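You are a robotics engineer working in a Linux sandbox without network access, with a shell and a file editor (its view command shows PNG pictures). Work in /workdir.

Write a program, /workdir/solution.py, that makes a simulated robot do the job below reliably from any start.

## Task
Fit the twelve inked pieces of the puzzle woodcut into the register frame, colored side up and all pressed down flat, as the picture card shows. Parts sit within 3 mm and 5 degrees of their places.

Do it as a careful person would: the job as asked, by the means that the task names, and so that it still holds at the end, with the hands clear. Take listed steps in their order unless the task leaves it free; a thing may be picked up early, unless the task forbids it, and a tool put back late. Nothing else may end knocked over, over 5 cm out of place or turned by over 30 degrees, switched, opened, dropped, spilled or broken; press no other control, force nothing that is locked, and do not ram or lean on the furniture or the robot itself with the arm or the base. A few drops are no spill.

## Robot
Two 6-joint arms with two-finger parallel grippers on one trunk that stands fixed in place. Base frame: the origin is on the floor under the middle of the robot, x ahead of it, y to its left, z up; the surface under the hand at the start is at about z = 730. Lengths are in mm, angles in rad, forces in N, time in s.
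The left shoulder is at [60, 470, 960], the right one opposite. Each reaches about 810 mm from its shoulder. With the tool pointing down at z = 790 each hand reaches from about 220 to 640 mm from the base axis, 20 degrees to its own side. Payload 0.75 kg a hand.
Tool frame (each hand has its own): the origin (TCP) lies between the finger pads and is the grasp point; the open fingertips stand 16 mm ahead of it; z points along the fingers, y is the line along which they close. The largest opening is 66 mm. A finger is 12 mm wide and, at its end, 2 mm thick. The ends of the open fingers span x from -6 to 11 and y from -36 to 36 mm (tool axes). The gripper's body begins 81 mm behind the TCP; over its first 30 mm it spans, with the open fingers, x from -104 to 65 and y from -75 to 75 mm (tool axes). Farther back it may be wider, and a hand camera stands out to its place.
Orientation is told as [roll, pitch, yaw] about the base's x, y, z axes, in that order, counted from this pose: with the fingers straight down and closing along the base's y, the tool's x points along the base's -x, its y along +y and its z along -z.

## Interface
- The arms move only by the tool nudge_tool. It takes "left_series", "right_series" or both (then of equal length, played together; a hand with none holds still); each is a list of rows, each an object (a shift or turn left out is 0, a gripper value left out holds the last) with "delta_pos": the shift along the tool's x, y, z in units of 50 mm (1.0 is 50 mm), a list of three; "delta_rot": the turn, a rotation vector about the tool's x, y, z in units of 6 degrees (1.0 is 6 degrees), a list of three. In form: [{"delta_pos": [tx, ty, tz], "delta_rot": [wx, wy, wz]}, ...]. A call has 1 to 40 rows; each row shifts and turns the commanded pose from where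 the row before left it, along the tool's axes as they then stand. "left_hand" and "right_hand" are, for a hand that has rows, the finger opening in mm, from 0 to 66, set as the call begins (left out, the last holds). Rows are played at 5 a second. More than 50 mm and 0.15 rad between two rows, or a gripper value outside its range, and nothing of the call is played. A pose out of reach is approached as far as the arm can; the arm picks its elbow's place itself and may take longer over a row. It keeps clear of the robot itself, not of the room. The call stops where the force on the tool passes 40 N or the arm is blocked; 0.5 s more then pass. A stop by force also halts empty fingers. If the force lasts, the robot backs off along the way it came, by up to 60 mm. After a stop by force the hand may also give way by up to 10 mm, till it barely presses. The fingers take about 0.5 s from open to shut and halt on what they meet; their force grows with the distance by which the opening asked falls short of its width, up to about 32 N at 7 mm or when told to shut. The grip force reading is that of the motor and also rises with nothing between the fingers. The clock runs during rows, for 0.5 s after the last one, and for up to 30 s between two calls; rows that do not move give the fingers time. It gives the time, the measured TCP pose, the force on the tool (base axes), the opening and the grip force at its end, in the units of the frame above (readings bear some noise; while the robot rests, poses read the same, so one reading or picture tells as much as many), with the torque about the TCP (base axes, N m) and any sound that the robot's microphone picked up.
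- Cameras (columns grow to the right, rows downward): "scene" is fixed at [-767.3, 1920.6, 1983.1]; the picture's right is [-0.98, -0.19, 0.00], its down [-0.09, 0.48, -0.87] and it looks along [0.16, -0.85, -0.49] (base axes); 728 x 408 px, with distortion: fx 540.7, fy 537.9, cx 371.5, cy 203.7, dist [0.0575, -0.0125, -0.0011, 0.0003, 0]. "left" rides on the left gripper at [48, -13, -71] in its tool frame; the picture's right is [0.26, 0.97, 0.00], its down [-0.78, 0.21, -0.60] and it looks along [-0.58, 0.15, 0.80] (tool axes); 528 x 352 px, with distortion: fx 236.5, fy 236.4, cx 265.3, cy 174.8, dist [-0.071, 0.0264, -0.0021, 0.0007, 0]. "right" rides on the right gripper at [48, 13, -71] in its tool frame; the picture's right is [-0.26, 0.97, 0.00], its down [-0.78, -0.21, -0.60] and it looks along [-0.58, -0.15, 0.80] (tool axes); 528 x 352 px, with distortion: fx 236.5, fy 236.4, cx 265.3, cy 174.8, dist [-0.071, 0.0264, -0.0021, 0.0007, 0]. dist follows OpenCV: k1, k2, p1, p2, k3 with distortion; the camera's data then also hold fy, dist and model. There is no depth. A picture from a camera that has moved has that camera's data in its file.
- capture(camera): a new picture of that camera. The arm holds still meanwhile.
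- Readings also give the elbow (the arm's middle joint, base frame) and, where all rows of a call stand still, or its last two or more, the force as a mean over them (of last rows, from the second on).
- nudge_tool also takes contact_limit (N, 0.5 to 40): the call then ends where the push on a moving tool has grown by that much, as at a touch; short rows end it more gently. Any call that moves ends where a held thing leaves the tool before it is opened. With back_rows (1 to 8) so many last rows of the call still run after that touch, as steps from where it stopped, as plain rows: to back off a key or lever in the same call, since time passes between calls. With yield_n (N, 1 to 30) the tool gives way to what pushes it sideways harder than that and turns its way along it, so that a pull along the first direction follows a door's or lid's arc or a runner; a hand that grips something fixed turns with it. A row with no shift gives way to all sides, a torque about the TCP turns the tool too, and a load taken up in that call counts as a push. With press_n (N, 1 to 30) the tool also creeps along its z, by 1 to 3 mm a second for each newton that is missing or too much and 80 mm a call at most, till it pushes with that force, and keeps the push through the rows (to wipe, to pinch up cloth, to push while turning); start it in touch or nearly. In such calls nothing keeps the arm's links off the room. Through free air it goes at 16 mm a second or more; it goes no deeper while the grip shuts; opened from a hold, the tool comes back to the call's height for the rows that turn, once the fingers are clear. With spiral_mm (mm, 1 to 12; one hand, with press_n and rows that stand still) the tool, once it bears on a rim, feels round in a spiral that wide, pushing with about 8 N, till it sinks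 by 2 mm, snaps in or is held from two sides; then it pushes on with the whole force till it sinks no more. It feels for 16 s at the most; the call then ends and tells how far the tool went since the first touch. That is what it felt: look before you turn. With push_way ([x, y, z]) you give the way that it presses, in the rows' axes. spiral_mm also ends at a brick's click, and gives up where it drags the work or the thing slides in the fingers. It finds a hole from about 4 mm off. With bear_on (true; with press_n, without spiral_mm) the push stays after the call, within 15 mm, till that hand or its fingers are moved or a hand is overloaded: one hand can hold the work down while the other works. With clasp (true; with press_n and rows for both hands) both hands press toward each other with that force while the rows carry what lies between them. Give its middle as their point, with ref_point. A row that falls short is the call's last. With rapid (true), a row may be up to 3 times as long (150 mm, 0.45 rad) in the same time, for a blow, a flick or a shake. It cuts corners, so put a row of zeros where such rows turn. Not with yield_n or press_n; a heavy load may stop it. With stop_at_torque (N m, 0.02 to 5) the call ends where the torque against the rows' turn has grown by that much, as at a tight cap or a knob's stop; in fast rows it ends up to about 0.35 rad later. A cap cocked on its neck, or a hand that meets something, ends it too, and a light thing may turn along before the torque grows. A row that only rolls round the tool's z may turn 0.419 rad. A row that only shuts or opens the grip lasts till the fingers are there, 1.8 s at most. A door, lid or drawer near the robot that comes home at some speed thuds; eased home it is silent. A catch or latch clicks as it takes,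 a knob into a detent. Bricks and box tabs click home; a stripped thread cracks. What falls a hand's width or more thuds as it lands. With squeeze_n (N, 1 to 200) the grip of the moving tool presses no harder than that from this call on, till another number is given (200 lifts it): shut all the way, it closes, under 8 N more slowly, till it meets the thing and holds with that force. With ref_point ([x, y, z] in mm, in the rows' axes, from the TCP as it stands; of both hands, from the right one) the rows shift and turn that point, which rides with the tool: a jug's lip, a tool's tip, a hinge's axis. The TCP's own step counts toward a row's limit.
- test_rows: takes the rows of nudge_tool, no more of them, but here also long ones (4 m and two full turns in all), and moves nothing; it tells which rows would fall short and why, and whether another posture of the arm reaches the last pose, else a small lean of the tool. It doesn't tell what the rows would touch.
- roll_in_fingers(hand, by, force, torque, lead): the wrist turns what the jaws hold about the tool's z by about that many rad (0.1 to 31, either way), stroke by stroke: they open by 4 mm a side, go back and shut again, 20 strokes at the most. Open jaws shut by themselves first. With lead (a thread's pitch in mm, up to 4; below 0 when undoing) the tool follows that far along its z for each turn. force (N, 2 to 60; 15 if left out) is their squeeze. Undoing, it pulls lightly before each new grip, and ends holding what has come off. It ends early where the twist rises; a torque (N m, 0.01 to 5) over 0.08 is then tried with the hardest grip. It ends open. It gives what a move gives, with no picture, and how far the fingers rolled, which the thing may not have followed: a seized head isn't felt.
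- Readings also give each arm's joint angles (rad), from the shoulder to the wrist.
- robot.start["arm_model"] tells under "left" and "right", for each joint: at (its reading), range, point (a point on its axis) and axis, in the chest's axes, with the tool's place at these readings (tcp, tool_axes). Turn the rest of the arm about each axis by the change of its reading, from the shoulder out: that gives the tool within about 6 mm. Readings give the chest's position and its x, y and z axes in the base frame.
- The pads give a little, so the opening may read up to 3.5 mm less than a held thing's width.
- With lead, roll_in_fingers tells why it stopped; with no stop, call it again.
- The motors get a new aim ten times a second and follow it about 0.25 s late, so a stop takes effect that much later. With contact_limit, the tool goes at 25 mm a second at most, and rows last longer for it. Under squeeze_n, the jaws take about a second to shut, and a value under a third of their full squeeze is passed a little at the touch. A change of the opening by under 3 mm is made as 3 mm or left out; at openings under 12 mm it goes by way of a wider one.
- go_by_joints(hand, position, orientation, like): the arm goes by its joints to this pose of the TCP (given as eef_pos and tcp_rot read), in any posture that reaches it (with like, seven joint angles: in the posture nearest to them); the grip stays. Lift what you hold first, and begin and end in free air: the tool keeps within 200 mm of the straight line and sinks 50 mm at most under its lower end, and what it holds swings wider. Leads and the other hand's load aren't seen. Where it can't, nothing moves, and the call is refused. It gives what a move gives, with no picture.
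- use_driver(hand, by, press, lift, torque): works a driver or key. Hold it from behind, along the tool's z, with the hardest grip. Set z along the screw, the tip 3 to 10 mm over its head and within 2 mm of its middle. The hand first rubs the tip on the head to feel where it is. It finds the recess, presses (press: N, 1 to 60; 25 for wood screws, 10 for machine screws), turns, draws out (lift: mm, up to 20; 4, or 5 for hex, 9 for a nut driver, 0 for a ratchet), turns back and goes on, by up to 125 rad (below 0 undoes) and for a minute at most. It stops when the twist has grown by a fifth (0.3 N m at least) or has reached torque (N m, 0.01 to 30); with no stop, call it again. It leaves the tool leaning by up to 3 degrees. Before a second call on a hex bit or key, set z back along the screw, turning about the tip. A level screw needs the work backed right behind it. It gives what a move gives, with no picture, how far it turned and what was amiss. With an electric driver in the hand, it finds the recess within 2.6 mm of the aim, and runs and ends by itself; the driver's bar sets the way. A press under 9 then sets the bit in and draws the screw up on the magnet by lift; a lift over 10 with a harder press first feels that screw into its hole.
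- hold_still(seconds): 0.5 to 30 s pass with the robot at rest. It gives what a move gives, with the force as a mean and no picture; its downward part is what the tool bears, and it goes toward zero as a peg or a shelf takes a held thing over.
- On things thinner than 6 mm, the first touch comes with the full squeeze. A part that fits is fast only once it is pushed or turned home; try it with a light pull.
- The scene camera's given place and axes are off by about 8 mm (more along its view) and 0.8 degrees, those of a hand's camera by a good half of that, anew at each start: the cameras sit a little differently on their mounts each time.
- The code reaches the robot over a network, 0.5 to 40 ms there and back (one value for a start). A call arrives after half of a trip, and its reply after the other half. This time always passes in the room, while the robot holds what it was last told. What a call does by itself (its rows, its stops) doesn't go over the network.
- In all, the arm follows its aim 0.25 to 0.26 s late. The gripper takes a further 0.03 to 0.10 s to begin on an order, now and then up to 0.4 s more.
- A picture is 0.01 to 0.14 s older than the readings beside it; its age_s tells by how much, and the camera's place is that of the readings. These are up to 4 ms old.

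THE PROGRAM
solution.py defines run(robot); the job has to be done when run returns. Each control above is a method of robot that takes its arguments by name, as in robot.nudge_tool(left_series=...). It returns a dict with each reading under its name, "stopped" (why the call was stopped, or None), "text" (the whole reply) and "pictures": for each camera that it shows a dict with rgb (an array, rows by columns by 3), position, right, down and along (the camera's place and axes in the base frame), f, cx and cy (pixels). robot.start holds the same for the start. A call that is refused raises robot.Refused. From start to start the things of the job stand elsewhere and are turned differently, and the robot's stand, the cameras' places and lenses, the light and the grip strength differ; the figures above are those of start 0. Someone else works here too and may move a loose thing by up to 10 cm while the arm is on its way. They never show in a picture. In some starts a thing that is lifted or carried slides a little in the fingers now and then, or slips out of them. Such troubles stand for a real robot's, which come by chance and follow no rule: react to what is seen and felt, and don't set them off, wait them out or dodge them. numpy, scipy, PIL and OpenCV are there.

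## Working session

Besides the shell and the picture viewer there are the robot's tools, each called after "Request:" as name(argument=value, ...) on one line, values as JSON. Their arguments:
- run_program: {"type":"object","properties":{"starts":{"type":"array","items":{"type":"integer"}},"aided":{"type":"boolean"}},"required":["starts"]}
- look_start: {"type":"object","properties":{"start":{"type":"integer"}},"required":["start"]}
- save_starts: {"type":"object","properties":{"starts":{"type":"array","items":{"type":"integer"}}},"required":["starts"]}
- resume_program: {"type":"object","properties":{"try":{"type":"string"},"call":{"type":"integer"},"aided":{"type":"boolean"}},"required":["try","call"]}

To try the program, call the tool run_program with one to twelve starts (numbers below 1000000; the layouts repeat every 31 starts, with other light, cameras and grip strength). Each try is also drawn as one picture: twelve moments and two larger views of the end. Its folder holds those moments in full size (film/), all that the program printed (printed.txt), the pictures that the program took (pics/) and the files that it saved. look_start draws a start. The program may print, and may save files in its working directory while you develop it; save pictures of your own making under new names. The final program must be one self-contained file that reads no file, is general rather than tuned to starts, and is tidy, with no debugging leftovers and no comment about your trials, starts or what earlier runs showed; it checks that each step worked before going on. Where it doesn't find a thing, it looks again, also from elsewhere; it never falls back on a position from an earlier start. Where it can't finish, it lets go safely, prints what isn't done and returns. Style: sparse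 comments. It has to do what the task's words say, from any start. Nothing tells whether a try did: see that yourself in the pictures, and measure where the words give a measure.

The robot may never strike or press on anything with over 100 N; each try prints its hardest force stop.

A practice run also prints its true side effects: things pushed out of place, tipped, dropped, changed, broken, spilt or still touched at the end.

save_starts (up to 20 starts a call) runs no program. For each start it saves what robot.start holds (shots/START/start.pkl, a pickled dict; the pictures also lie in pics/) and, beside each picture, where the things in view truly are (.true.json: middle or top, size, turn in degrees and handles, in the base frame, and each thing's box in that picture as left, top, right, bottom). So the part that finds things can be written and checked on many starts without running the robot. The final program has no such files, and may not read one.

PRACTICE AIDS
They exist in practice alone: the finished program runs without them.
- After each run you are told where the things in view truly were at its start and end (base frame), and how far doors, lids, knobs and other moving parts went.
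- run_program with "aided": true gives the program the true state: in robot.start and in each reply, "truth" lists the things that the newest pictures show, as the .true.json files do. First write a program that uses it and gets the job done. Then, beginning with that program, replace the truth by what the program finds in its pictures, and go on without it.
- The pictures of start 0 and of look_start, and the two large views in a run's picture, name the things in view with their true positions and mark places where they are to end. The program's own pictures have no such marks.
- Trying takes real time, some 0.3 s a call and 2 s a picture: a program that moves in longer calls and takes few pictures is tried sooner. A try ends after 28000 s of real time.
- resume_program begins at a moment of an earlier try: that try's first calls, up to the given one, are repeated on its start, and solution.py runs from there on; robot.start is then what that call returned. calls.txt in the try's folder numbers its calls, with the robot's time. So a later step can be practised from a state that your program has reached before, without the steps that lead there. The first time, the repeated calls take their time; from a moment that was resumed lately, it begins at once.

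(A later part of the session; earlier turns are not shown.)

```bash
cd /workdir; ls src dev; wc -l src/*; cat src/g_job.py
```

```text
dev:
Cs0.pkl
Cs1.pkl
W0.pkl
ba0.py
boot.pkl
boot.py
build.sh
card.png
card.py
card2.py
cardH.pkl
cardU.pkl
col.py
data.py
ed.py
env.py
ev.sh
fin.sh
finger.pkl
finger.py
fit0.py
frames.pkl
fric.py
fric_an.py
fric_an2.py
geo.py
hook.py
hull.py
hull2.py
kfit.py
kin.py
lay1.pkl
lay11.pkl
lay13.pkl
lay15.pkl
lay16.pkl
lay17.pkl
lay18.pkl
lay19.pkl
lay2.pkl
lay3.pkl
lay4.pkl
lay5.pkl
lay6.pkl
lay7.pkl
lay8.pkl
lay9.pkl
m2.py
mont.py
n.sh
plot.py
pred_left.pkl
pred_right.pkl
show.py
survey.py
survey2.py
t_card.py
t_cor.py
t_dbg.py
t_edge.py
t_entry.py
t_fing.py
t_fit.py
t_fric.py
t_fric2.py
t_fric3.py
t_give.py
t_gr.py
t_home.py
t_jit.py
t_jit2.py
t_jit3.py
t_jit4.py
t_lay.py
t_lp.py
t_noise.py
t_plan.py
t_plan2.py
t_play.py
t_q.py
t_reg.py
t_seq.py
t_st.py
t_st2.py
t_surv.py
t_tau.py
t_way.py
t_x.py
x_body.py
x_jit.py
x_noise.py
x_res.py

src:
a_base.py
b_edges.py
b_find.py
c_model.py
d_eyes.py
e_plan.py
f_arm.py
g_job.py
h_job.py
  213 src/a_base.py
  155 src/b_edges.py
  160 src/b_find.py
  148 src/c_model.py
  246 src/d_eyes.py
  157 src/e_plan.py
  206 src/f_arm.py
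  262 src/g_job.py
  472 src/h_job.py
 2019 total


# ---------------------------------------------------------------- planning

ORDER = ['grey', 'blue', 'teal', 'green', 'brown', 'orange', 'yellow', 'purple', 'black', 'white', 'red', 'pink']
FOOT = {n: lifted(OUTLINE[n], 0) for n in PIECES}
MIDDLE = {n: FACE[n].mean(0) for n in PIECES}
LIP = RAIL - FLOOR
MOVES = grid(*[np.arange(-6, 6.1, 0.25)] * 2).reshape(-1, 2)
WAYS = np.c_[np.cos(np.arange(24) * 15 * DEG), np.sin(np.arange(24) * 15 * DEG)]
DIP, SLOPE = 4.0, 11.0


def dipped(name, way, slope, depth, move):
    """Offset of a piece whose foot falls by `slope` along `way`, to that depth below the other pieces' tops."""
    along = OUTLINE[name] @ way
    edge, angle = along.max() * way, min(np.arctan(slope / np.ptp(along)), 13 * DEG)
    return shift(*(edge + move), THICK - depth) @ motion([0, 0, 0, -angle * way[1], angle * way[0], 0]) @ shift(*-edge)


def off_rail(name, move, margin):
    """The nearest offset that keeps the piece so far from the frame's rails."""
    foot = HOME[name] + OUTLINE[name]
    return np.clip(move, INNER[0] + margin - foot.min(0), INNER[2] - margin - foot.max(0))


class Planner:
    """Chooses grasps, postures and places from what the model holds."""

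    def __init__(self, eyes):
        self.eyes, self.model = eyes, eyes.model
        self.grasps = {n: Grasps(n) for n in PIECES}

    def home(self, name):
        return self.model.where('frame') @ shift(*HOME[name], FLOOR)

    def offset(self, name):
        return inverse(self.home(name)) @ self.model.where(name)

    def near_home(self, name, mm, degrees):
        if name not in self.model.base or name in self.model.holder:
            return False
        m = self.offset(name)
        return np.hypot(*m[:2, 3]) < mm and abs(yaw_of(m)) < degrees * DEG

    def inside(self, name):
        """Whether the piece lies flat on the frame's floor, at or near its place."""
        return self.near_home(name, 8, 12) and abs(self.offset(name)[2, 3]) < 1.5 and tilt_of(self.offset(name)) < 2 * DEG

    def rail_gap(self, name):
        return (INNER[2] - np.abs(apply(self.offset(name), FOOT[name])[:, :2] + HOME[name])).min()

    def on_frame(self, name):
        if name not in self.model.base:
            return False
        foot = apply(inverse(self.model.where('frame')) @ self.model.where(name), FOOT[name])
        return distance(INNER, foot).min() < 0

    def outward(self, name):
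        """The way in which a piece is packed, to leave room for the neighbours still to come."""
        facing = sum((b for n, b in BORDERS[name].items() if not self.inside(n)), np.zeros(2))
        return np.clip(-facing / 12, -1, 1)

    def easiest(self, tools, room, stay, cost=0):
        """Of all stances, each given as the poses it passes through, the easiest: (cost, hand, first pose)."""
        options = []
        for hand in HANDS:
            roll = np.nan_to_num(self.model.joints_for(hand, tools[0])[:, 5]) - self.model.q[hand][5]
            total = reach_cost(self.model, room, hand, tools, 0.0).max(0) + STANCE_COST + cost + 0.4 * np.abs(roll)
            options.append((total.min() + 2 * (hand != stay), hand, tools[0, total.argmin()]))
        return min(options, key=lambda option: option[0])

    def stance(self, point, stay, back=np.eye(4)):
        """How the fingertips, set back so far, best point at a place."""
        return self.easiest((shift(*point) @ STANCES @ back)[None], Room(self.eyes), stay)

    def pick_costs(self, name, room, where):
        grasps = self.grasps[name]
        tools = where @ grasps.tool
        cost = np.array([reach_cost(self.model, room, h, tools, grasps.opening) for h in HANDS])
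        return cost + room.finger_cost(tools, grasps.width, grasps.opening)

    def place_costs(self, name, room):
        grasps = self.grasps[name]
        tools = self.home(name) @ grasps.tool
        cost = 1.5 * np.array([reach_cost(self.model, room, h, tools, grasps.opening) for h in HANDS])
        return cost + np.minimum(room.finger_cost(tools, grasps.width + 4, grasps.opening), 1.0)

    def stages(self, name, room):
        """Level poses on free table near the frame."""
        frame = self.model.where('frame')
        spots = grid(np.arange(-170, 131, 20), np.arange(-320, 321, 20)).reshape(-1, 2) + frame[:2, 3]
        free = cv2.distanceTransform(np.uint8(room.heights < TABLE + 1), cv2.DIST_L2, 5)
        cells = np.int32(spots - room.CORNER)
        gap = np.minimum(free[cells[:, 1], cells[:, 0]], room.leeway(lifted(spots, TABLE)) - 10)
        spots = spots[gap > np.linalg.norm(OUTLINE[name], axis=1).max() + 12]
        return np.array([flat(*s, yaw, TABLE) for s in spots for yaw in np.arange(0, 360, 30) * DEG]).reshape(-1, 4, 4)

    def plan(self, name, shunned):
        """Gives (hand, grasp, pose to set the piece down for a new grasp or None), or None if it can't be pinched."""
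        grasps, room, where = self.grasps[name], Room(self.eyes, name), self.model.where(name)
        pick, place = self.pick_costs(name, room, where) + shunned, self.place_costs(name, room)
        if not np.isfinite(pick).any():
            return None
        direct = pick + place + grasps.cost
        h, g = np.unravel_index(direct.argmin(), direct.shape)
        best = (direct[h, g], HANDS[h], g, None)
        first, second = 0.5 * (pick + grasps.cost), place + grasps.cost
        stages = self.stages(name, room)
        if best[0] > second.min() + first.min() + 4 and len(stages):

            def leg(cost):
                options = [(h, g) for h in (0, 1) for g in np.argsort(cost[h])[:10]]
                return options, np.array([cost[h, g] + reach_cost(
                    self.model, room, HANDS[h], stages @ grasps.tool[g], grasps.opening[g]) for h, g in options])

            (options, there), (_, on) = leg(first), leg(second)
            detour = sum(np.linalg.norm(stages[:, :2, 3] - m[:2, 3], axis=1) for m in (where, self.home(name)))
            total = there.min(0) + on.min(0) + detour / 500 + 3
            s = total.argmin()
            h, g = options[there[:, s].argmin()]
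            best = min(best, (total[s], HANDS[h], g, stages[s]), key=lambda option: option[0])
        return best[1:] if np.isfinite(best[0]) else None

    def sides(self, name, others, room):
        """Free points on these pieces' top edges to push the one named from, as nearly through its middle as grips.

        Gives (piece, point, outward normal, way of the push, by how much it misses the middle).
        """
        middle = apply(self.model.where(name), MIDDLE[name])
        for other in others:
            points = apply(self.model.where(other), lifted(rim(OUTLINE[other], 2.5), THICK))
            out = lifted(normals(points[:, :2]), 0)
            straight = (np.roll(out, 2, 0) * np.roll(out, -1, 0)).sum(1) > 0.85
            for i in np.flatnonzero(straight & (room.above(points + 8 * out) > BITES[0] + 0.5)):
                way = apply(turn(2, np.clip(angle_between(-out[i], middle - points[i]), -0.45, 0.45)), -out[i])
                yield other, points[i], out[i], way, abs(np.cross(way, middle - points[i])[2])

    def pushed(self, name, point, move):
        """Where a piece gets to if one point of it is taken along: its middle swings aside."""
        where = self.model.where(name)
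        lever = (apply(where, MIDDLE[name]) - point)[:2]
        rate = np.linalg.norm(lever) / (lever @ lever + 1.5 * np.square(OUTLINE[name]).sum(1).mean())
        slant = angle_between(move, lever)
        swing = 2 * np.arctan(np.tan(slant / 2) * np.exp(rate * np.linalg.norm(move))) - slant
        return shift(*(point + move)) @ turn(2, swing) @ shift(*-point) @ where

    def contact(self, point, out, move, room, stay, bite):
        """How the shut fingers, so deep beside a piece, best push it at that point. An overhanging side would climb."""
        ahead, deep = (np.where(SHUT[..., 2] < z, SHUT @ -out, -np.inf) for z in (bite, bite - 4))
        leading = ahead > ahead.max(1)[:, None] - 0.4
        moves = point - (SHUT * leading[..., None]).sum(1) / leading.sum(1)[:, None] * (1, 1, 0) - (0, 0, bite)
        tools = STANCES.copy()
        tools[:, :3, 3] += moves
        clear = room.above(SHUT + (moves + STANDOFF * out)[:, None]).min(1) > 0.5
        cost = np.where(clear, 0.6 * (ahead.max(1) - deep.max(1)) ** 2 + 8 / bite, np.inf)
        return self.easiest(np.array([tools, shift(*move) @ tools]), room, stay, cost)

    def best_shove(self, options, room, stay, limit=np.inf):
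        """The best of the options (cost, piece, point, normal, move) as (piece, hand, pose, point, normal, move)."""
        best = (limit, None)
        for (cost, other, *push), bite in product(sorted(options, key=lambda option: option[0])[:100], BITES):
            if cost < best[0] - 1:
                more, hand, tool = self.contact(*push, room, stay, bite)
                best = min(best, (cost + 0.5 * more, (other, hand, tool, *push)), key=lambda option: option[0])
        return best[1]

    def way_home(self, name, goal, stay):
        """A push toward an offset from the piece's place. In the full frame it may go through other pieces."""
        room, where, options = Room(self.eyes), self.model.where(name), []
        outline = rim(OUTLINE[name], 6)
        target = apply(self.home(name), lifted(outline + goal, 0))

        def amiss(m):
            return np.sqrt(np.square(apply(m, lifted(outline, 0)) - target)[:, :2].sum(1).mean())

        for other, point, out, way, miss in self.sides(name, PIECES if all(map(self.inside, PIECES)) else [name], room):
            if other != name and miss > 6:
                continue
            left, length = min((amiss(self.pushed(name, point, s * way)), s) for s in np.arange(0.5, 12, 0.5))
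            if left < amiss(where) - 0.25:
                line = np.linspace(point - 0.1 * out, apply(where, MIDDLE[name]), 500)
                span = np.linalg.norm(line[-1] - point)
                if other != name:
                    gaps = [distance(OUTLINE[n], apply(inverse(self.model.where(n)), line)) > 0 for n in PIECES]
                    length += 0.6 * span * np.all(gaps, 0).mean()
                options.append((6 * left + miss / 6 + span / 30 + 6 * (1 + out @ way), other, point, out, length * way))
        return self.best_shove(options, room, stay)

    def ease(self, name, room, where):
        return (self.pick_costs(name, room, where) + self.grasps[name].cost).min()

    def way_out(self, name, stay):
        """A push that brings a piece to where it can be pinched better, if it is hard to take as it lies."""
        room, others, where = Room(self.eyes), Room(self.eyes, name, 0), self.model.where(name)
        outline, options, now = lifted(rim(OUTLINE[name], 3), 0), [], self.ease(name, Room(self.eyes, name), where)
        if now < 10:
            return None
        for _, point, out, way, miss in list(self.sides(name, [name], room))[::2]:
            costs, step = [], 5 if miss > 4 else 8
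            for length in np.arange(step, 130, step):
                there = self.pushed(name, point, length * way)
                if others.above(apply(there, outline)).min() < -3 or abs(yaw_of(inverse(where) @ there)) > 40 * DEG:
                    break
                costs.append(self.ease(name, others, there))
                if len(costs) > 1:
                    cost = min(max(costs[-2:]), 25 + costs[-1]) + length / 15
                    options.append((cost, name, point, out, min(length - step / 2, 42) * way))
        return self.best_shove(options, room, stay, now + 2)

    def clearance(self, name, other):
        """How far the other piece keeps out of this one's place."""
        foot = apply(inverse(self.home(name)) @ self.model.where(other), lifted(rim(OUTLINE[other], 1), 0))
        return distance(OUTLINE[name], foot).min()

    def propped(self, name):
        """Whether anything lies under the piece that could hold it tilted."""
        face = apply(self.model.where(name), FACE[name] * (1, 1, 0)) * (1, 1, 0)
        return np.ptp(Room(self.eyes, name, 4).above(face)) > 1

    def gap_map(self, name):
        """A function that gives how far points around the piece's place are from the pieces in the frame."""
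        cell, half = 0.1, np.abs(OUTLINE[name]).max(0) + 10
        free = np.ones(np.int32(2 * half[::-1] / cell), np.uint8)
        for other in PIECES:
            if other != name and self.inside(other):
                foot = apply(inverse(self.home(name)) @ self.model.where(other), FOOT[other])
                cv2.fillPoly(free, [np.int32((foot[:, :2] + half) / cell * 16)], 0, shift=4)
        gaps = cell * (cv2.distanceTransform(free, cv2.DIST_L2, 5) - cv2.distanceTransform(1 - free, cv2.DIST_L2, 5))

        def gap(points):
            cells = np.int32((points + half) / cell + 0.5)
            return np.minimum(gaps[cells[..., 1], cells[..., 0]], 2.6)

        return gap

    def room_for(self, name):
        return self.gap_map(name)(rim(OUTLINE[name], 1.2) + MOVES[:, None]).min(1).max()

    def entry(self, name, hand, tried):
        """How the held piece dips into its gap: (way, slope, move), level or, if that is tight, with a corner first."""
        gap, room, points = self.gap_map(name), Room(self.eyes), rim(OUTLINE[name], 1.2)
        facing, far_off = normals(points), 0.12 * np.linalg.norm(MOVES, axis=1)
        grip = inverse(self.model.where(name)) @ self.model.tool(hand)
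        on_rail = np.abs(off_rail(name, MOVES, 2.6) - MOVES).max(1)
        score = 2 * gap(points + MOVES[:, None]).min(1) + 0.4 - far_off - 0.25 * on_rail
        options = [(score.max() - sum(not slope for _, slope, _ in tried), WAYS[0], 0, MOVES[score.argmax()])]
        for way in WAYS:
            offset = dipped(name, way, SLOPE, DIP, 0)
            foot = apply(offset, lifted(points, 0))
            low = foot[:, 2] < THICK - 0.7
            corner = foot[low, :2] + (THICK - foot[low, 2:]) * offset[:2, 2]
            score = 0.8 * gap(corner + MOVES[:, None]).min(1) - far_off - 0.1 * on_rail
            # Walls on both sides of the corner centre the piece as it is pushed into them.
            sides = facing[low & (gap(points + 3.5 * facing) < 0.3) & (facing @ way > 0.2)] @ (-way[1], way[0])
            wedge = min(sides.max(initial=0), -sides.min(initial=0), 0.5)
            behind = min(gap(points[facing @ way < -0.1] + 1.5 * way).min(), 1.5)
            reach = reach_cost(self.model, room, hand, self.home(name) @ offset @ grip, 66.0)
            again = sum(slope > 0 and way @ old > 0.6 for old, slope, _ in tried)
            worth = score.max() + 2.4 * wedge + behind - 0.3 * reach - again - (0.5 if len(sides) else 1.5)
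            options.append((worth, way, SLOPE, MOVES[score.argmax()]))
        return max(options, key=lambda option: option[0])[1:]
```

```bash
cd /workdir; cat src/h_job.py
```

```text
# ---------------------------------------------------------------- the job

CARRY, CRUISE = 40.0, 55.0
PRESS = 5.0
TRIES = 12
LEVELS = TABLE + np.array([0, FLOOR, THICK, FLOOR + THICK])


def view(hand, x, y, lean, z=1040):
    rotation = turn(2, -0.26 * SIDE[hand]) @ turn(1, -lean * DEG) @ DOWN
    return shift(x, y, z) @ rotation @ shift(-48, 13 * SIDE[hand], 71)


SWEEP = [(270, -14), (300, 2), (340, 16), (390, 28)]
SURVEY = {h: [view(h, x, a, lean) for x, lean in SWEEP] + [view(h, x, b, lean) for x, lean in SWEEP[::-1]]
          for h, a, b in (('left', 170, 430), ('right', -360, -100))}
CLOSER = {h: [view(h, x, y, lean, 950) for i, y in enumerate(ys)
              for x, lean in [(250, -16), (310, -10), (380, -4), (440, 6)][::(-1) ** i]]
          for h, ys in (('left', (60, 280, 500)), ('right', (-460, -280, -100)))}
PARK = {h: shift(300, 430 * SIDE[h], 960) @ DOWN for h in HANDS}


class Job(Planner):
    def __init__(self, robot):
        super().__init__(Eyes())
        self.robot = robot
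        self.arms = {h: Arm(robot, h, self.model) for h in HANDS}
        self.arm = self.arms['right']
        self.mounted, self.unsure, self.tight = set(), set(), set()
        self.tries, self.nudges, self.last_trouble = Counter(), Counter(), None
        self.shunned = {n: np.zeros((2, len(self.grasps[n].cost))) for n in PIECES}

    # -- getting about

    def use(self, hand):
        """The arm to work with; the other one is parked first."""
        if self.arm.hand != hand:
            self.go(PARK[self.arm.hand])
            self.arm = self.arms[hand]
        return self.arm

    def go(self, tool, opening=0.0):
        arm, room = self.arm, Room(self.eyes)
        for name in self.model.holder:
            return arm.travel(tool, room, apply(inverse(arm.tool()) @ self.model.where(name), FOOT[name]), CARRY, 0)
        arm.travel(tool, room, finger_points(max(arm.width, opening)), CRUISE, opening)

    # -- looking

    def look(self):
        shot = self.arm.shoot()
        self.eyes.read(shot)
        for name in list(shot.seen):
            if name in self.unsure or (name != 'frame' and self.inside(name) and self.rail_gap(name) < -1.5):
                self.accept(shot, name)
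        return shot

    def accept(self, shot, name):
        """Takes a sighting as good. A piece that seems to lie level does so, unless it would then cut into a rail."""
        model, where = self.model, self.model.where(name)
        self.unsure.discard(name)
        level = LEVELS[np.abs(LEVELS - where[2, 3]).argmin()]
        if name not in model.holder and abs(where[2, 3] - level) < 2.5 and tilt_of(where) < 3.5 * DEG:
            model.rest(name, level)
        if self.inside(name) and self.rail_gap(name) < -1.5:
            if not self.eyes.refit(shot, name, spread(2, 3, 14, 2)) or self.inside(name):
                self.disturb([name], spread(1, 0, 0, 1))

    def disturb(self, names, cov):
        for name in names:
            self.model.loosen(name, cov)
            self.unsure.add(name)

    def survey(self, views):
        """Gives whether the frame was found and both cameras are placed on their hands."""
        for hand in ('right', 'left'):
            self.arms[hand].reset(backward(hand, views[hand][0]))
        shots = []
        for hand, arm in self.arms.items():
            for i, tool in enumerate(views[hand]):
                goal = backward(hand, tool)
                arm.opening = 0.0 if i else 66.0
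                arm.play(np.linspace(arm.q, goal, 3 + int(np.abs(goal - arm.q).max() / 0.1))[1:])
                if i in (0, 7) or hand not in self.mounted:
                    if arm.width < 60:
                        arm.grip(66)
                    if self.eyes.learn_mount(arm.shoot()):
                        self.mounted.add(hand)
                if arm.width > 3:
                    arm.grip(0)
                shots.append(arm.shoot())
        self.eyes.survey(shots)
        return 'frame' in self.model.base and len(self.mounted) == 2

    def inspect(self, point, distance):
        """Looks at a point from so far beyond the fingertips, if an arm can."""
        cost, hand, tool = self.stance(point, self.arm.hand, shift(0.27 * distance - 21, 0, -distance))
        if np.isfinite(cost):
            self.use(hand)
            self.go(tool)
            return self.look()

    def spot(self, shot, name, last):
        """Finds a piece in a picture, near the pose it last had."""
        eyes = self.eyes
        if name in self.model.base:
            self.model.forget(name)
        found = (eyes.discover([shot], name, last[:2, 3], 160, LEVELS, least=0.85)
                 or eyes.refit(shot, name, spread(3, 4, 10, 5), [last])
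                 or eyes.find_tipped(shot, name, last[:2, 3], 120))
        if not found or (tilt_of(self.model.where(name)) > 3.5 * DEG and not self.propped(name)):
            found = eyes.discover([shot], name, last[:2, 3], 160, LEVELS) or found
        if found:
            self.accept(shot, name)
        return found

    def locate(self, name):
        """Looks for a piece where it was last and around there, then on the frame, then all over the table."""
        if name in self.model.base:
            last = self.model.where(name)
            views = [(last, 90, 0), (last, 190, 0), (last, 130, 70), (last, 130, -70)]
            for where, distance, aside in views + [(self.model.where('frame'), 150, y) for y in (40, -40)]:
                shot = self.inspect(apply(where, MIDDLE[name]) + (0, aside, 0), distance)
                if shot and (name in shot.seen or self.spot(shot, name, where)) and name not in self.unsure:
                    return
        for hand in sorted(HANDS, key=lambda h: h != self.arm.hand):
            for tool in CLOSER[hand]:
                if name in self.model.base:
                    return self.unsure.discard(name)
                self.use(hand)
                self.go(tool)
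                shot = self.look()
                for missing in [n for n in PIECES if n not in self.model.base]:
                    self.eyes.discover([shot], missing, heights=LEVELS)
        if name not in self.model.base:
            self.tries[name] += TRIES // 3
            raise Trouble('it is not to be seen')

    def confirm(self, names):
        """Sees to it that these pieces have been seen since they were last touched."""
        for name in names:
            if name in self.unsure and name in self.model.base:
                self.locate(name)

    # -- handling

    def tool_for(self, name, where):
        return where @ inverse(self.model.where(name)) @ self.arm.tool()

    def at_home(self, name, offset):
        return self.tool_for(name, self.home(name) @ offset)

    def check_hold(self, name):
        if self.arm.width < 8:
            raise Trouble('it has slipped out')
        self.model.loosen(name, spread(0.3, 0.3, 0.7, 0.5))
        shot = self.look()
        slips = spread(3, 2.5, 7, 6), spread(6, 3, 14, 15)
        if name not in shot.seen and not any(self.eyes.refit(shot, name, slip) for slip in slips):
            raise Trouble('it is not seen in the hand')

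    def check_place(self, name):
        """Looks at the piece under the hand. Gives whether it lies as it was thought to."""
        model, eyes = self.model, self.eyes
        last = model.where(name)
        model.loosen(name, spread(1, 0, 0, 1))
        shot = self.look()
        if name not in shot.seen:
            if not self.spot(shot, name, last):
                model.put(name, last, spread(3, 0.5, 0.5, 3))
                self.unsure.add(name)
                return False
        elif tilt_of(last) < 2 * DEG:
            turned = eyes.search(shot, name, last[:2, 3], 10, yaw_of(last) + np.arange(36, 330, 9) * DEG, (last[2, 3],), 0.5)
            if turned and turned[0] > eyes.quality(shot, name, shot.seen[name], shot.free) + 0.03:
                eyes.adopt(shot, name, *turned[1:])
        change = inverse(last) @ model.where(name)
        return np.linalg.norm(change[:3, 3]) < 10 and np.linalg.norm(twist(change)[3:]) < 10 * DEG

    def pick(self, name, g):
        """Gives False if the piece has to be planned for anew."""
        arm, model, grasps = self.arm, self.model, self.grasps[name]
        self.go(shift(z=HOVER + 12) @ model.where(name) @ grasps.tool[g], grasps.opening[g])
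        if not self.check_place(name):
            return False
        tool = model.where(name) @ grasps.tool[g]
        self.disturb([name], spread(0.3, 0, 0, 0.3))
        for leeway in (2.2, 2.8, 3.4):
            arm.slide(shift(z=14) @ tool)
            down = arm.push(tool, DOWNWARD, 1.5, 3)
            if down and np.all(np.abs(arm.error(tool) @ tool[:3, :3]) < (leeway, leeway + 1, leeway)):
                break
        else:
            raise Trouble('the fingers do not get down')
        arm.grip(0)
        if not -6 < arm.width - grasps.width[g] < 4:
            raise Trouble('the grip is wrong')
        model.hand_over(name, arm.hand)
        model.loosen(name, spread(1.2, 0.5, 1.5, 3))
        arm.rise(max(TABLE + CARRY - model.where(name)[2, 3], 20))
        self.check_hold(name)
        return True

    def release(self, name, z):
        arm, model = self.arm, self.model
        arm.relax()
        model.hand_over(name, None)
        where = model.where(name)
        model.base[name] = flat(*where[:2, 3], yaw_of(where), z)
        self.disturb([name], spread(1, 1.5, 2.5, 1.5))
        arm.grip(min(arm.width + 10, 66))
        arm.rise(HOVER + 6)
        self.look()

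    def set_down(self, name, where):
        self.go(self.tool_for(name, shift(z=CARRY) @ where))
        self.check_hold(name)
        self.arm.slide(self.tool_for(name, shift(z=10) @ where))
        self.arm.slide(self.tool_for(name, where), False)
        self.release(name, TABLE)

    def put_aside(self, name):
        """Sets the held piece on the nearest free spot, level or else as it hangs."""
        arm, model, room = self.arm, self.model, Room(self.eyes)
        where, stages = model.where(name), self.stages(name, room)
        hanging = turn(2, -yaw_of(where)) @ pose(where[:3, :3])
        hanging = shift(z=-apply(hanging, FOOT[name])[:, 2].min()) @ hanging
        goals = np.r_[stages, stages @ hanging]
        cost = 3 * reach_cost(model, room, arm.hand, goals @ inverse(where) @ arm.tool(), arm.width)
        cost += np.linalg.norm(goals[:, :3] - where[:3], axis=1) @ (0.5, 0.5, -4, 0.01)
        if not np.isfinite(cost).any():
            raise Trouble('there is no room for it')
        tool = self.tool_for(name, goals[cost.argmin()])
        self.go(shift(z=CARRY) @ tool)
        arm.slide(shift(z=10) @ tool)
        arm.slide(tool, False)
        self.release(name, TABLE)

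    def neighbours(self, name):
        return [n for n in BORDERS[name] if self.inside(n)]

    def foot_height(self, name):
        return apply(self.offset(name), FOOT[name])[:, 2].max()

    def enter(self, name, way, slope, move):
        """Dips the held piece between its neighbours; tilted, it is pushed into its corner and then laid over."""
        arm, start = self.arm, dipped(name, way, slope, DIP, move)
        arm.slide(self.at_home(name, shift(z=12) @ start))
        self.check_hold(name)
        down = arm.push(self.at_home(name, start), DOWNWARD, 1.5, 2.5)
        if down and slope:
            corner = self.at_home(name, dipped(name, way, slope, DIP + 1.5, 1.3 * way))
            arm.push(corner, self.home(name)[:3, :2] @ way, 2.2, 3)
            for rub in (2 * way, -1.5 * way):
                tool = self.at_home(name, dipped(name, way, 3.5, DIP + 3.5, rub))
                arm.slide(tool, False)
                if arm.error(tool)[2] < 1.3:
                    break
        self.disturb(self.neighbours(name), spread(0.6, 0, 0, 0.6))
        self.check_hold(name)
        if self.foot_height(name) < THICK - 1.5:
            return True
        if down and slope:
            arm.slide(self.at_home(name, dipped(name, way, slope / 2, DIP + 1, 0)), False)
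        arm.rise(CARRY - FLOOR - self.offset(name)[2, 3])
        return False

    def seat(self, name):
        """Lowers the piece past the rails as far as the fingers allow; if it gets deep, it is packed outward."""
        arm, outward, tool = self.arm, self.outward(name), self.at_home(name, np.eye(4))
        fingers = apply(tool, np.concatenate([finger_points(arm.width + w) for w in (0, 6, 11)]))
        lowest = max(2.0, 0.3 - Room(self.eyes, margin=4).above(fingers).min())
        hangs = lowest > LIP - 4
        for margin in (1.8, 2.8, 3.8, 4.8):
            place = off_rail(name, np.zeros(2) if hangs else self.offset(name)[:2, 3], margin)
            if self.rail_gap(name) < 0.8:
                arm.slide(self.at_home(name, shift(*place, max(lowest, LIP + 2))), False)
            arm.push(self.at_home(name, shift(*place, max(lowest, LIP - 4))), DOWNWARD, 1.4, 2)
            self.check_hold(name)
            if self.foot_height(name) < LIP - 1.5 or (hangs and self.rail_gap(name) > 0.3):
                break
        else:
            raise Trouble('it does not get past the rail')
        goal, slack, most = (place, 1.0, 1.5) if hangs else (2.6 * outward, 2.6 * np.linalg.norm(outward) + 0.3, 4)
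        way = self.home(name)[:3, :2] @ (goal - self.offset(name)[:2, 3])
        tool = self.at_home(name, shift(*goal, lowest))
        if np.linalg.norm(way) > slack and arm.reaches(tool):
            arm.push(tool, way / np.linalg.norm(way), slack, most)
        self.disturb(self.neighbours(name), spread(0.6, 0, 0, 0.6))

    def insert(self, name):
        self.go(self.at_home(name, shift(z=CARRY - FLOOR)))
        tried = []
        while len(tried) < 7:
            self.check_hold(name)
            tried.append(self.entry(name, self.arm.hand, tried))
            if self.enter(name, *tried[-1]):
                self.seat(name)
                return self.release(name, TABLE + FLOOR)
        self.tight.add(name)
        raise Trouble('it does not go in')

    def press(self, name):
        """Presses a piece down with the shut fingertips, on its high side if it is tilted."""
        model, spots = self.model, FACE[name][distance(OUTLINE[name], FACE[name]) < -7]
        spot = spots[(apply(model.where(name), spots)[:, 2] - 0.03 * np.linalg.norm(spots - MIDDLE[name], axis=1)).argmax()]
        cost, hand, tool = self.stance(apply(model.where(name), spot), self.arm.hand)
        if not np.isfinite(cost):
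            raise Trouble('it is out of reach')
        arm, touch = self.use(hand), inverse(model.where(name)) @ tool
        self.go(shift(z=HOVER) @ tool)
        self.look()
        tool = pose(tool[:3, :3], (model.where(name) @ touch)[:3, 3])
        sink = np.clip(self.foot_height(name), 0, 8)
        self.disturb(self.neighbours(name), spread(0.3, 0, 0, 0.3))
        self.disturb([name], spread(0.7, 0.3 + sink, 0.3 + 2 * sink, 0.7))
        arm.slide(shift(z=8) @ tool)
        arm.slide(shift(z=-PRESS - sink) @ tool, False)
        arm.relax()
        arm.rise(HOVER)

    def shove(self, name, hand, tool, point, out, move):
        """Pushes a piece along by its side with the shut fingertips."""
        arm, model, length = self.use(hand), self.model, np.linalg.norm(move)
        back, planned = shift(*STANDOFF * out), model.where(name)
        self.go(shift(z=HOVER + 12) @ back @ tool)
        if self.look().missed.get(name, 0) > 0.6:
            return self.disturb([name], spread(2, 0, 0, 2))
        change = apply(model.where(name) @ inverse(planned), point) - point
        tool, point = shift(*change) @ tool, point + change
        self.disturb([n for n in PIECES if self.inside(n) and self.on_frame(name)], spread(0.8, 0, 0, 0.8))
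        self.disturb([name], spread(1 + length / 8, 0, 0, 1 + length / 4))
        arm.slide(shift(z=17) @ back @ tool)
        if not arm.push(back @ tool, DOWNWARD, 2.5, 2):
            raise Trouble('the fingers do not get down')
        arm.push(shift(*move) @ tool, move / length, 0.8, 2.5, 6)
        share = np.clip(arm.error(tool) @ move / length ** 2, 0, 0.6 if self.inside(name) else 1)
        model.base[name] = self.pushed(name, point, share * move) @ inverse(model.where(name)) @ model.base[name]
        arm.slide(shift(*3 * out) @ arm.tool(), False)
        arm.rise(HOVER + 12)
        self.look()

    def shove_home(self, name, goal):
        """Gives whether there was a way to."""
        plan = self.way_home(name, goal, self.arm.hand)
        if plan:
            self.shove(*plan)
        return bool(plan)

    def make_room(self, name):
        """Pushes back the neighbours that stand into the piece's place or leave too tight a gap."""
        pushed = Counter()
        while True:
            self.confirm(self.neighbours(name))
            if any(self.on_frame(n) and not self.inside(n) for n in BORDERS[name] if self.tries[n] < TRIES):
                return
            least = 0.8 if name in self.tight or self.room_for(name) < 0.5 else -0.7
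            near = [(self.clearance(name, n) + 1.5 * pushed[n], n) for n in self.neighbours(name) if pushed[n] < 2]
            if not near or min(near)[0] > least:
                return self.tight.discard(name)
            other = min(near)[1]
            pushed[other] += 1
            self.shove_home(other, 1.4 * self.outward(other))

    def handle(self, name):
        if name in self.unsure or name not in self.model.base:
            self.locate(name)
        if self.inside(name):
            return
        if self.near_home(name, 12, 15) and self.nudges[name] < 3:
            self.nudges[name] += 1
            if self.nudges[name] == 2 or not self.shove_home(name, np.zeros(2)):
                self.press(name)
            return
        if not self.on_frame(name):
            self.make_room(name)
        if self.next_piece() != name:
            return
        plan = self.plan(name, self.shunned[name])
        shove = self.way_out(name, self.arm.hand) if plan is None or self.tries[name] < 3 else None
        if shove:
            self.nudges[name] = 0
            return self.shove(*shove)
        if plan is None:
            self.unsure.add(name)
            raise Trouble('there is no way to take it')
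        hand, g, stage = plan
        self.use(hand)
        try:
            if self.pick(name, g):
                self.nudges[name] = 0
                self.insert(name) if stage is None else self.set_down(name, stage)
        except Trouble:
            kind = g - g % len(LEANS)
            self.shunned[name][HANDS.index(hand), kind:kind + len(LEANS)] += 2
            raise

    def recover(self):
        """Leaves the hand empty, wherever a step broke off."""
        arm, model = self.arm, self.model
        for name in list(model.holder):
            if arm.width < 8:
                where = model.where(name)
                model.put(name, flat(*where[:2, 3], yaw_of(where), TABLE), spread(15, 0.1, 0.1, 15))
                self.unsure.add(name)
        if not model.holder and arm.width > 3 and arm.opening == 0:
            arm.grip(min(arm.width + 12, 66))
        if arm.lost:
            arm.regain()
        for name in list(model.holder):
            self.put_aside(name)

    def attempt(self, step, *arguments):
        """Runs a step; whatever goes wrong in it, the job goes on with an empty hand."""
        try:
            return step(*arguments)
        except Exception as trouble:
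            self.last_trouble = trouble
        for _ in range(3):
            with suppress(Exception):
                return self.recover()

    def next_piece(self):
        """Pieces that are lost or lie about on the frame come first, troublesome ones last."""
        left = [n for n in ORDER if not self.inside(n) and self.tries[n] < TRIES]
        return min(left, key=lambda n: (not self.on_frame(n), n in self.model.base, self.tries[n] > 5), default=None)

    def centre(self):
        """Takes up the play between the pieces where it has left one far from its place."""
        for _ in range(6):
            self.confirm(ORDER)
            off = [n for n in PIECES if self.inside(n) and not self.near_home(n, 2.3, 90)]
            off.sort(key=lambda n: -np.hypot(*self.offset(n)[:2, 3]))
            if not any(self.shove_home(n, 0.3 * self.offset(n)[:2, 3]) for n in off):
                return

    def work(self):
        if not (self.survey(SURVEY) or self.survey(CLOSER) or 'frame' in self.model.base):
            raise Trouble('the frame is not to be seen')
        pressed = set()
        for _ in range(5):
            while name := self.next_piece():
                pressed.discard(name)
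                self.attempt(self.handle, name)
                self.tries[name] += 1
            for name in ORDER:
                if self.inside(name) and name not in pressed:
                    self.attempt(self.press, name)
                    pressed.add(name)
            self.attempt(self.centre)
            if not self.next_piece() and not self.unsure:
                break

    def finish(self):
        """Takes the hand clear and tells what is not done."""
        with suppress(Exception):
            if self.model.holder:
                self.release(*self.model.holder, TABLE)
        self.attempt(self.go, PARK[self.arm.hand])
        left = [n for n in PIECES if 'frame' not in self.model.base or not (self.inside(n) and self.near_home(n, 3, 5))]
        if left:
            print(f'Not in place: {", ".join(left)}. Last trouble: {self.last_trouble}')
        else:
            print('All twelve pieces lie in their places, pressed flat.')


def run(robot):
    job = Job(robot)
    job.attempt(job.work)
    job.finish()
```

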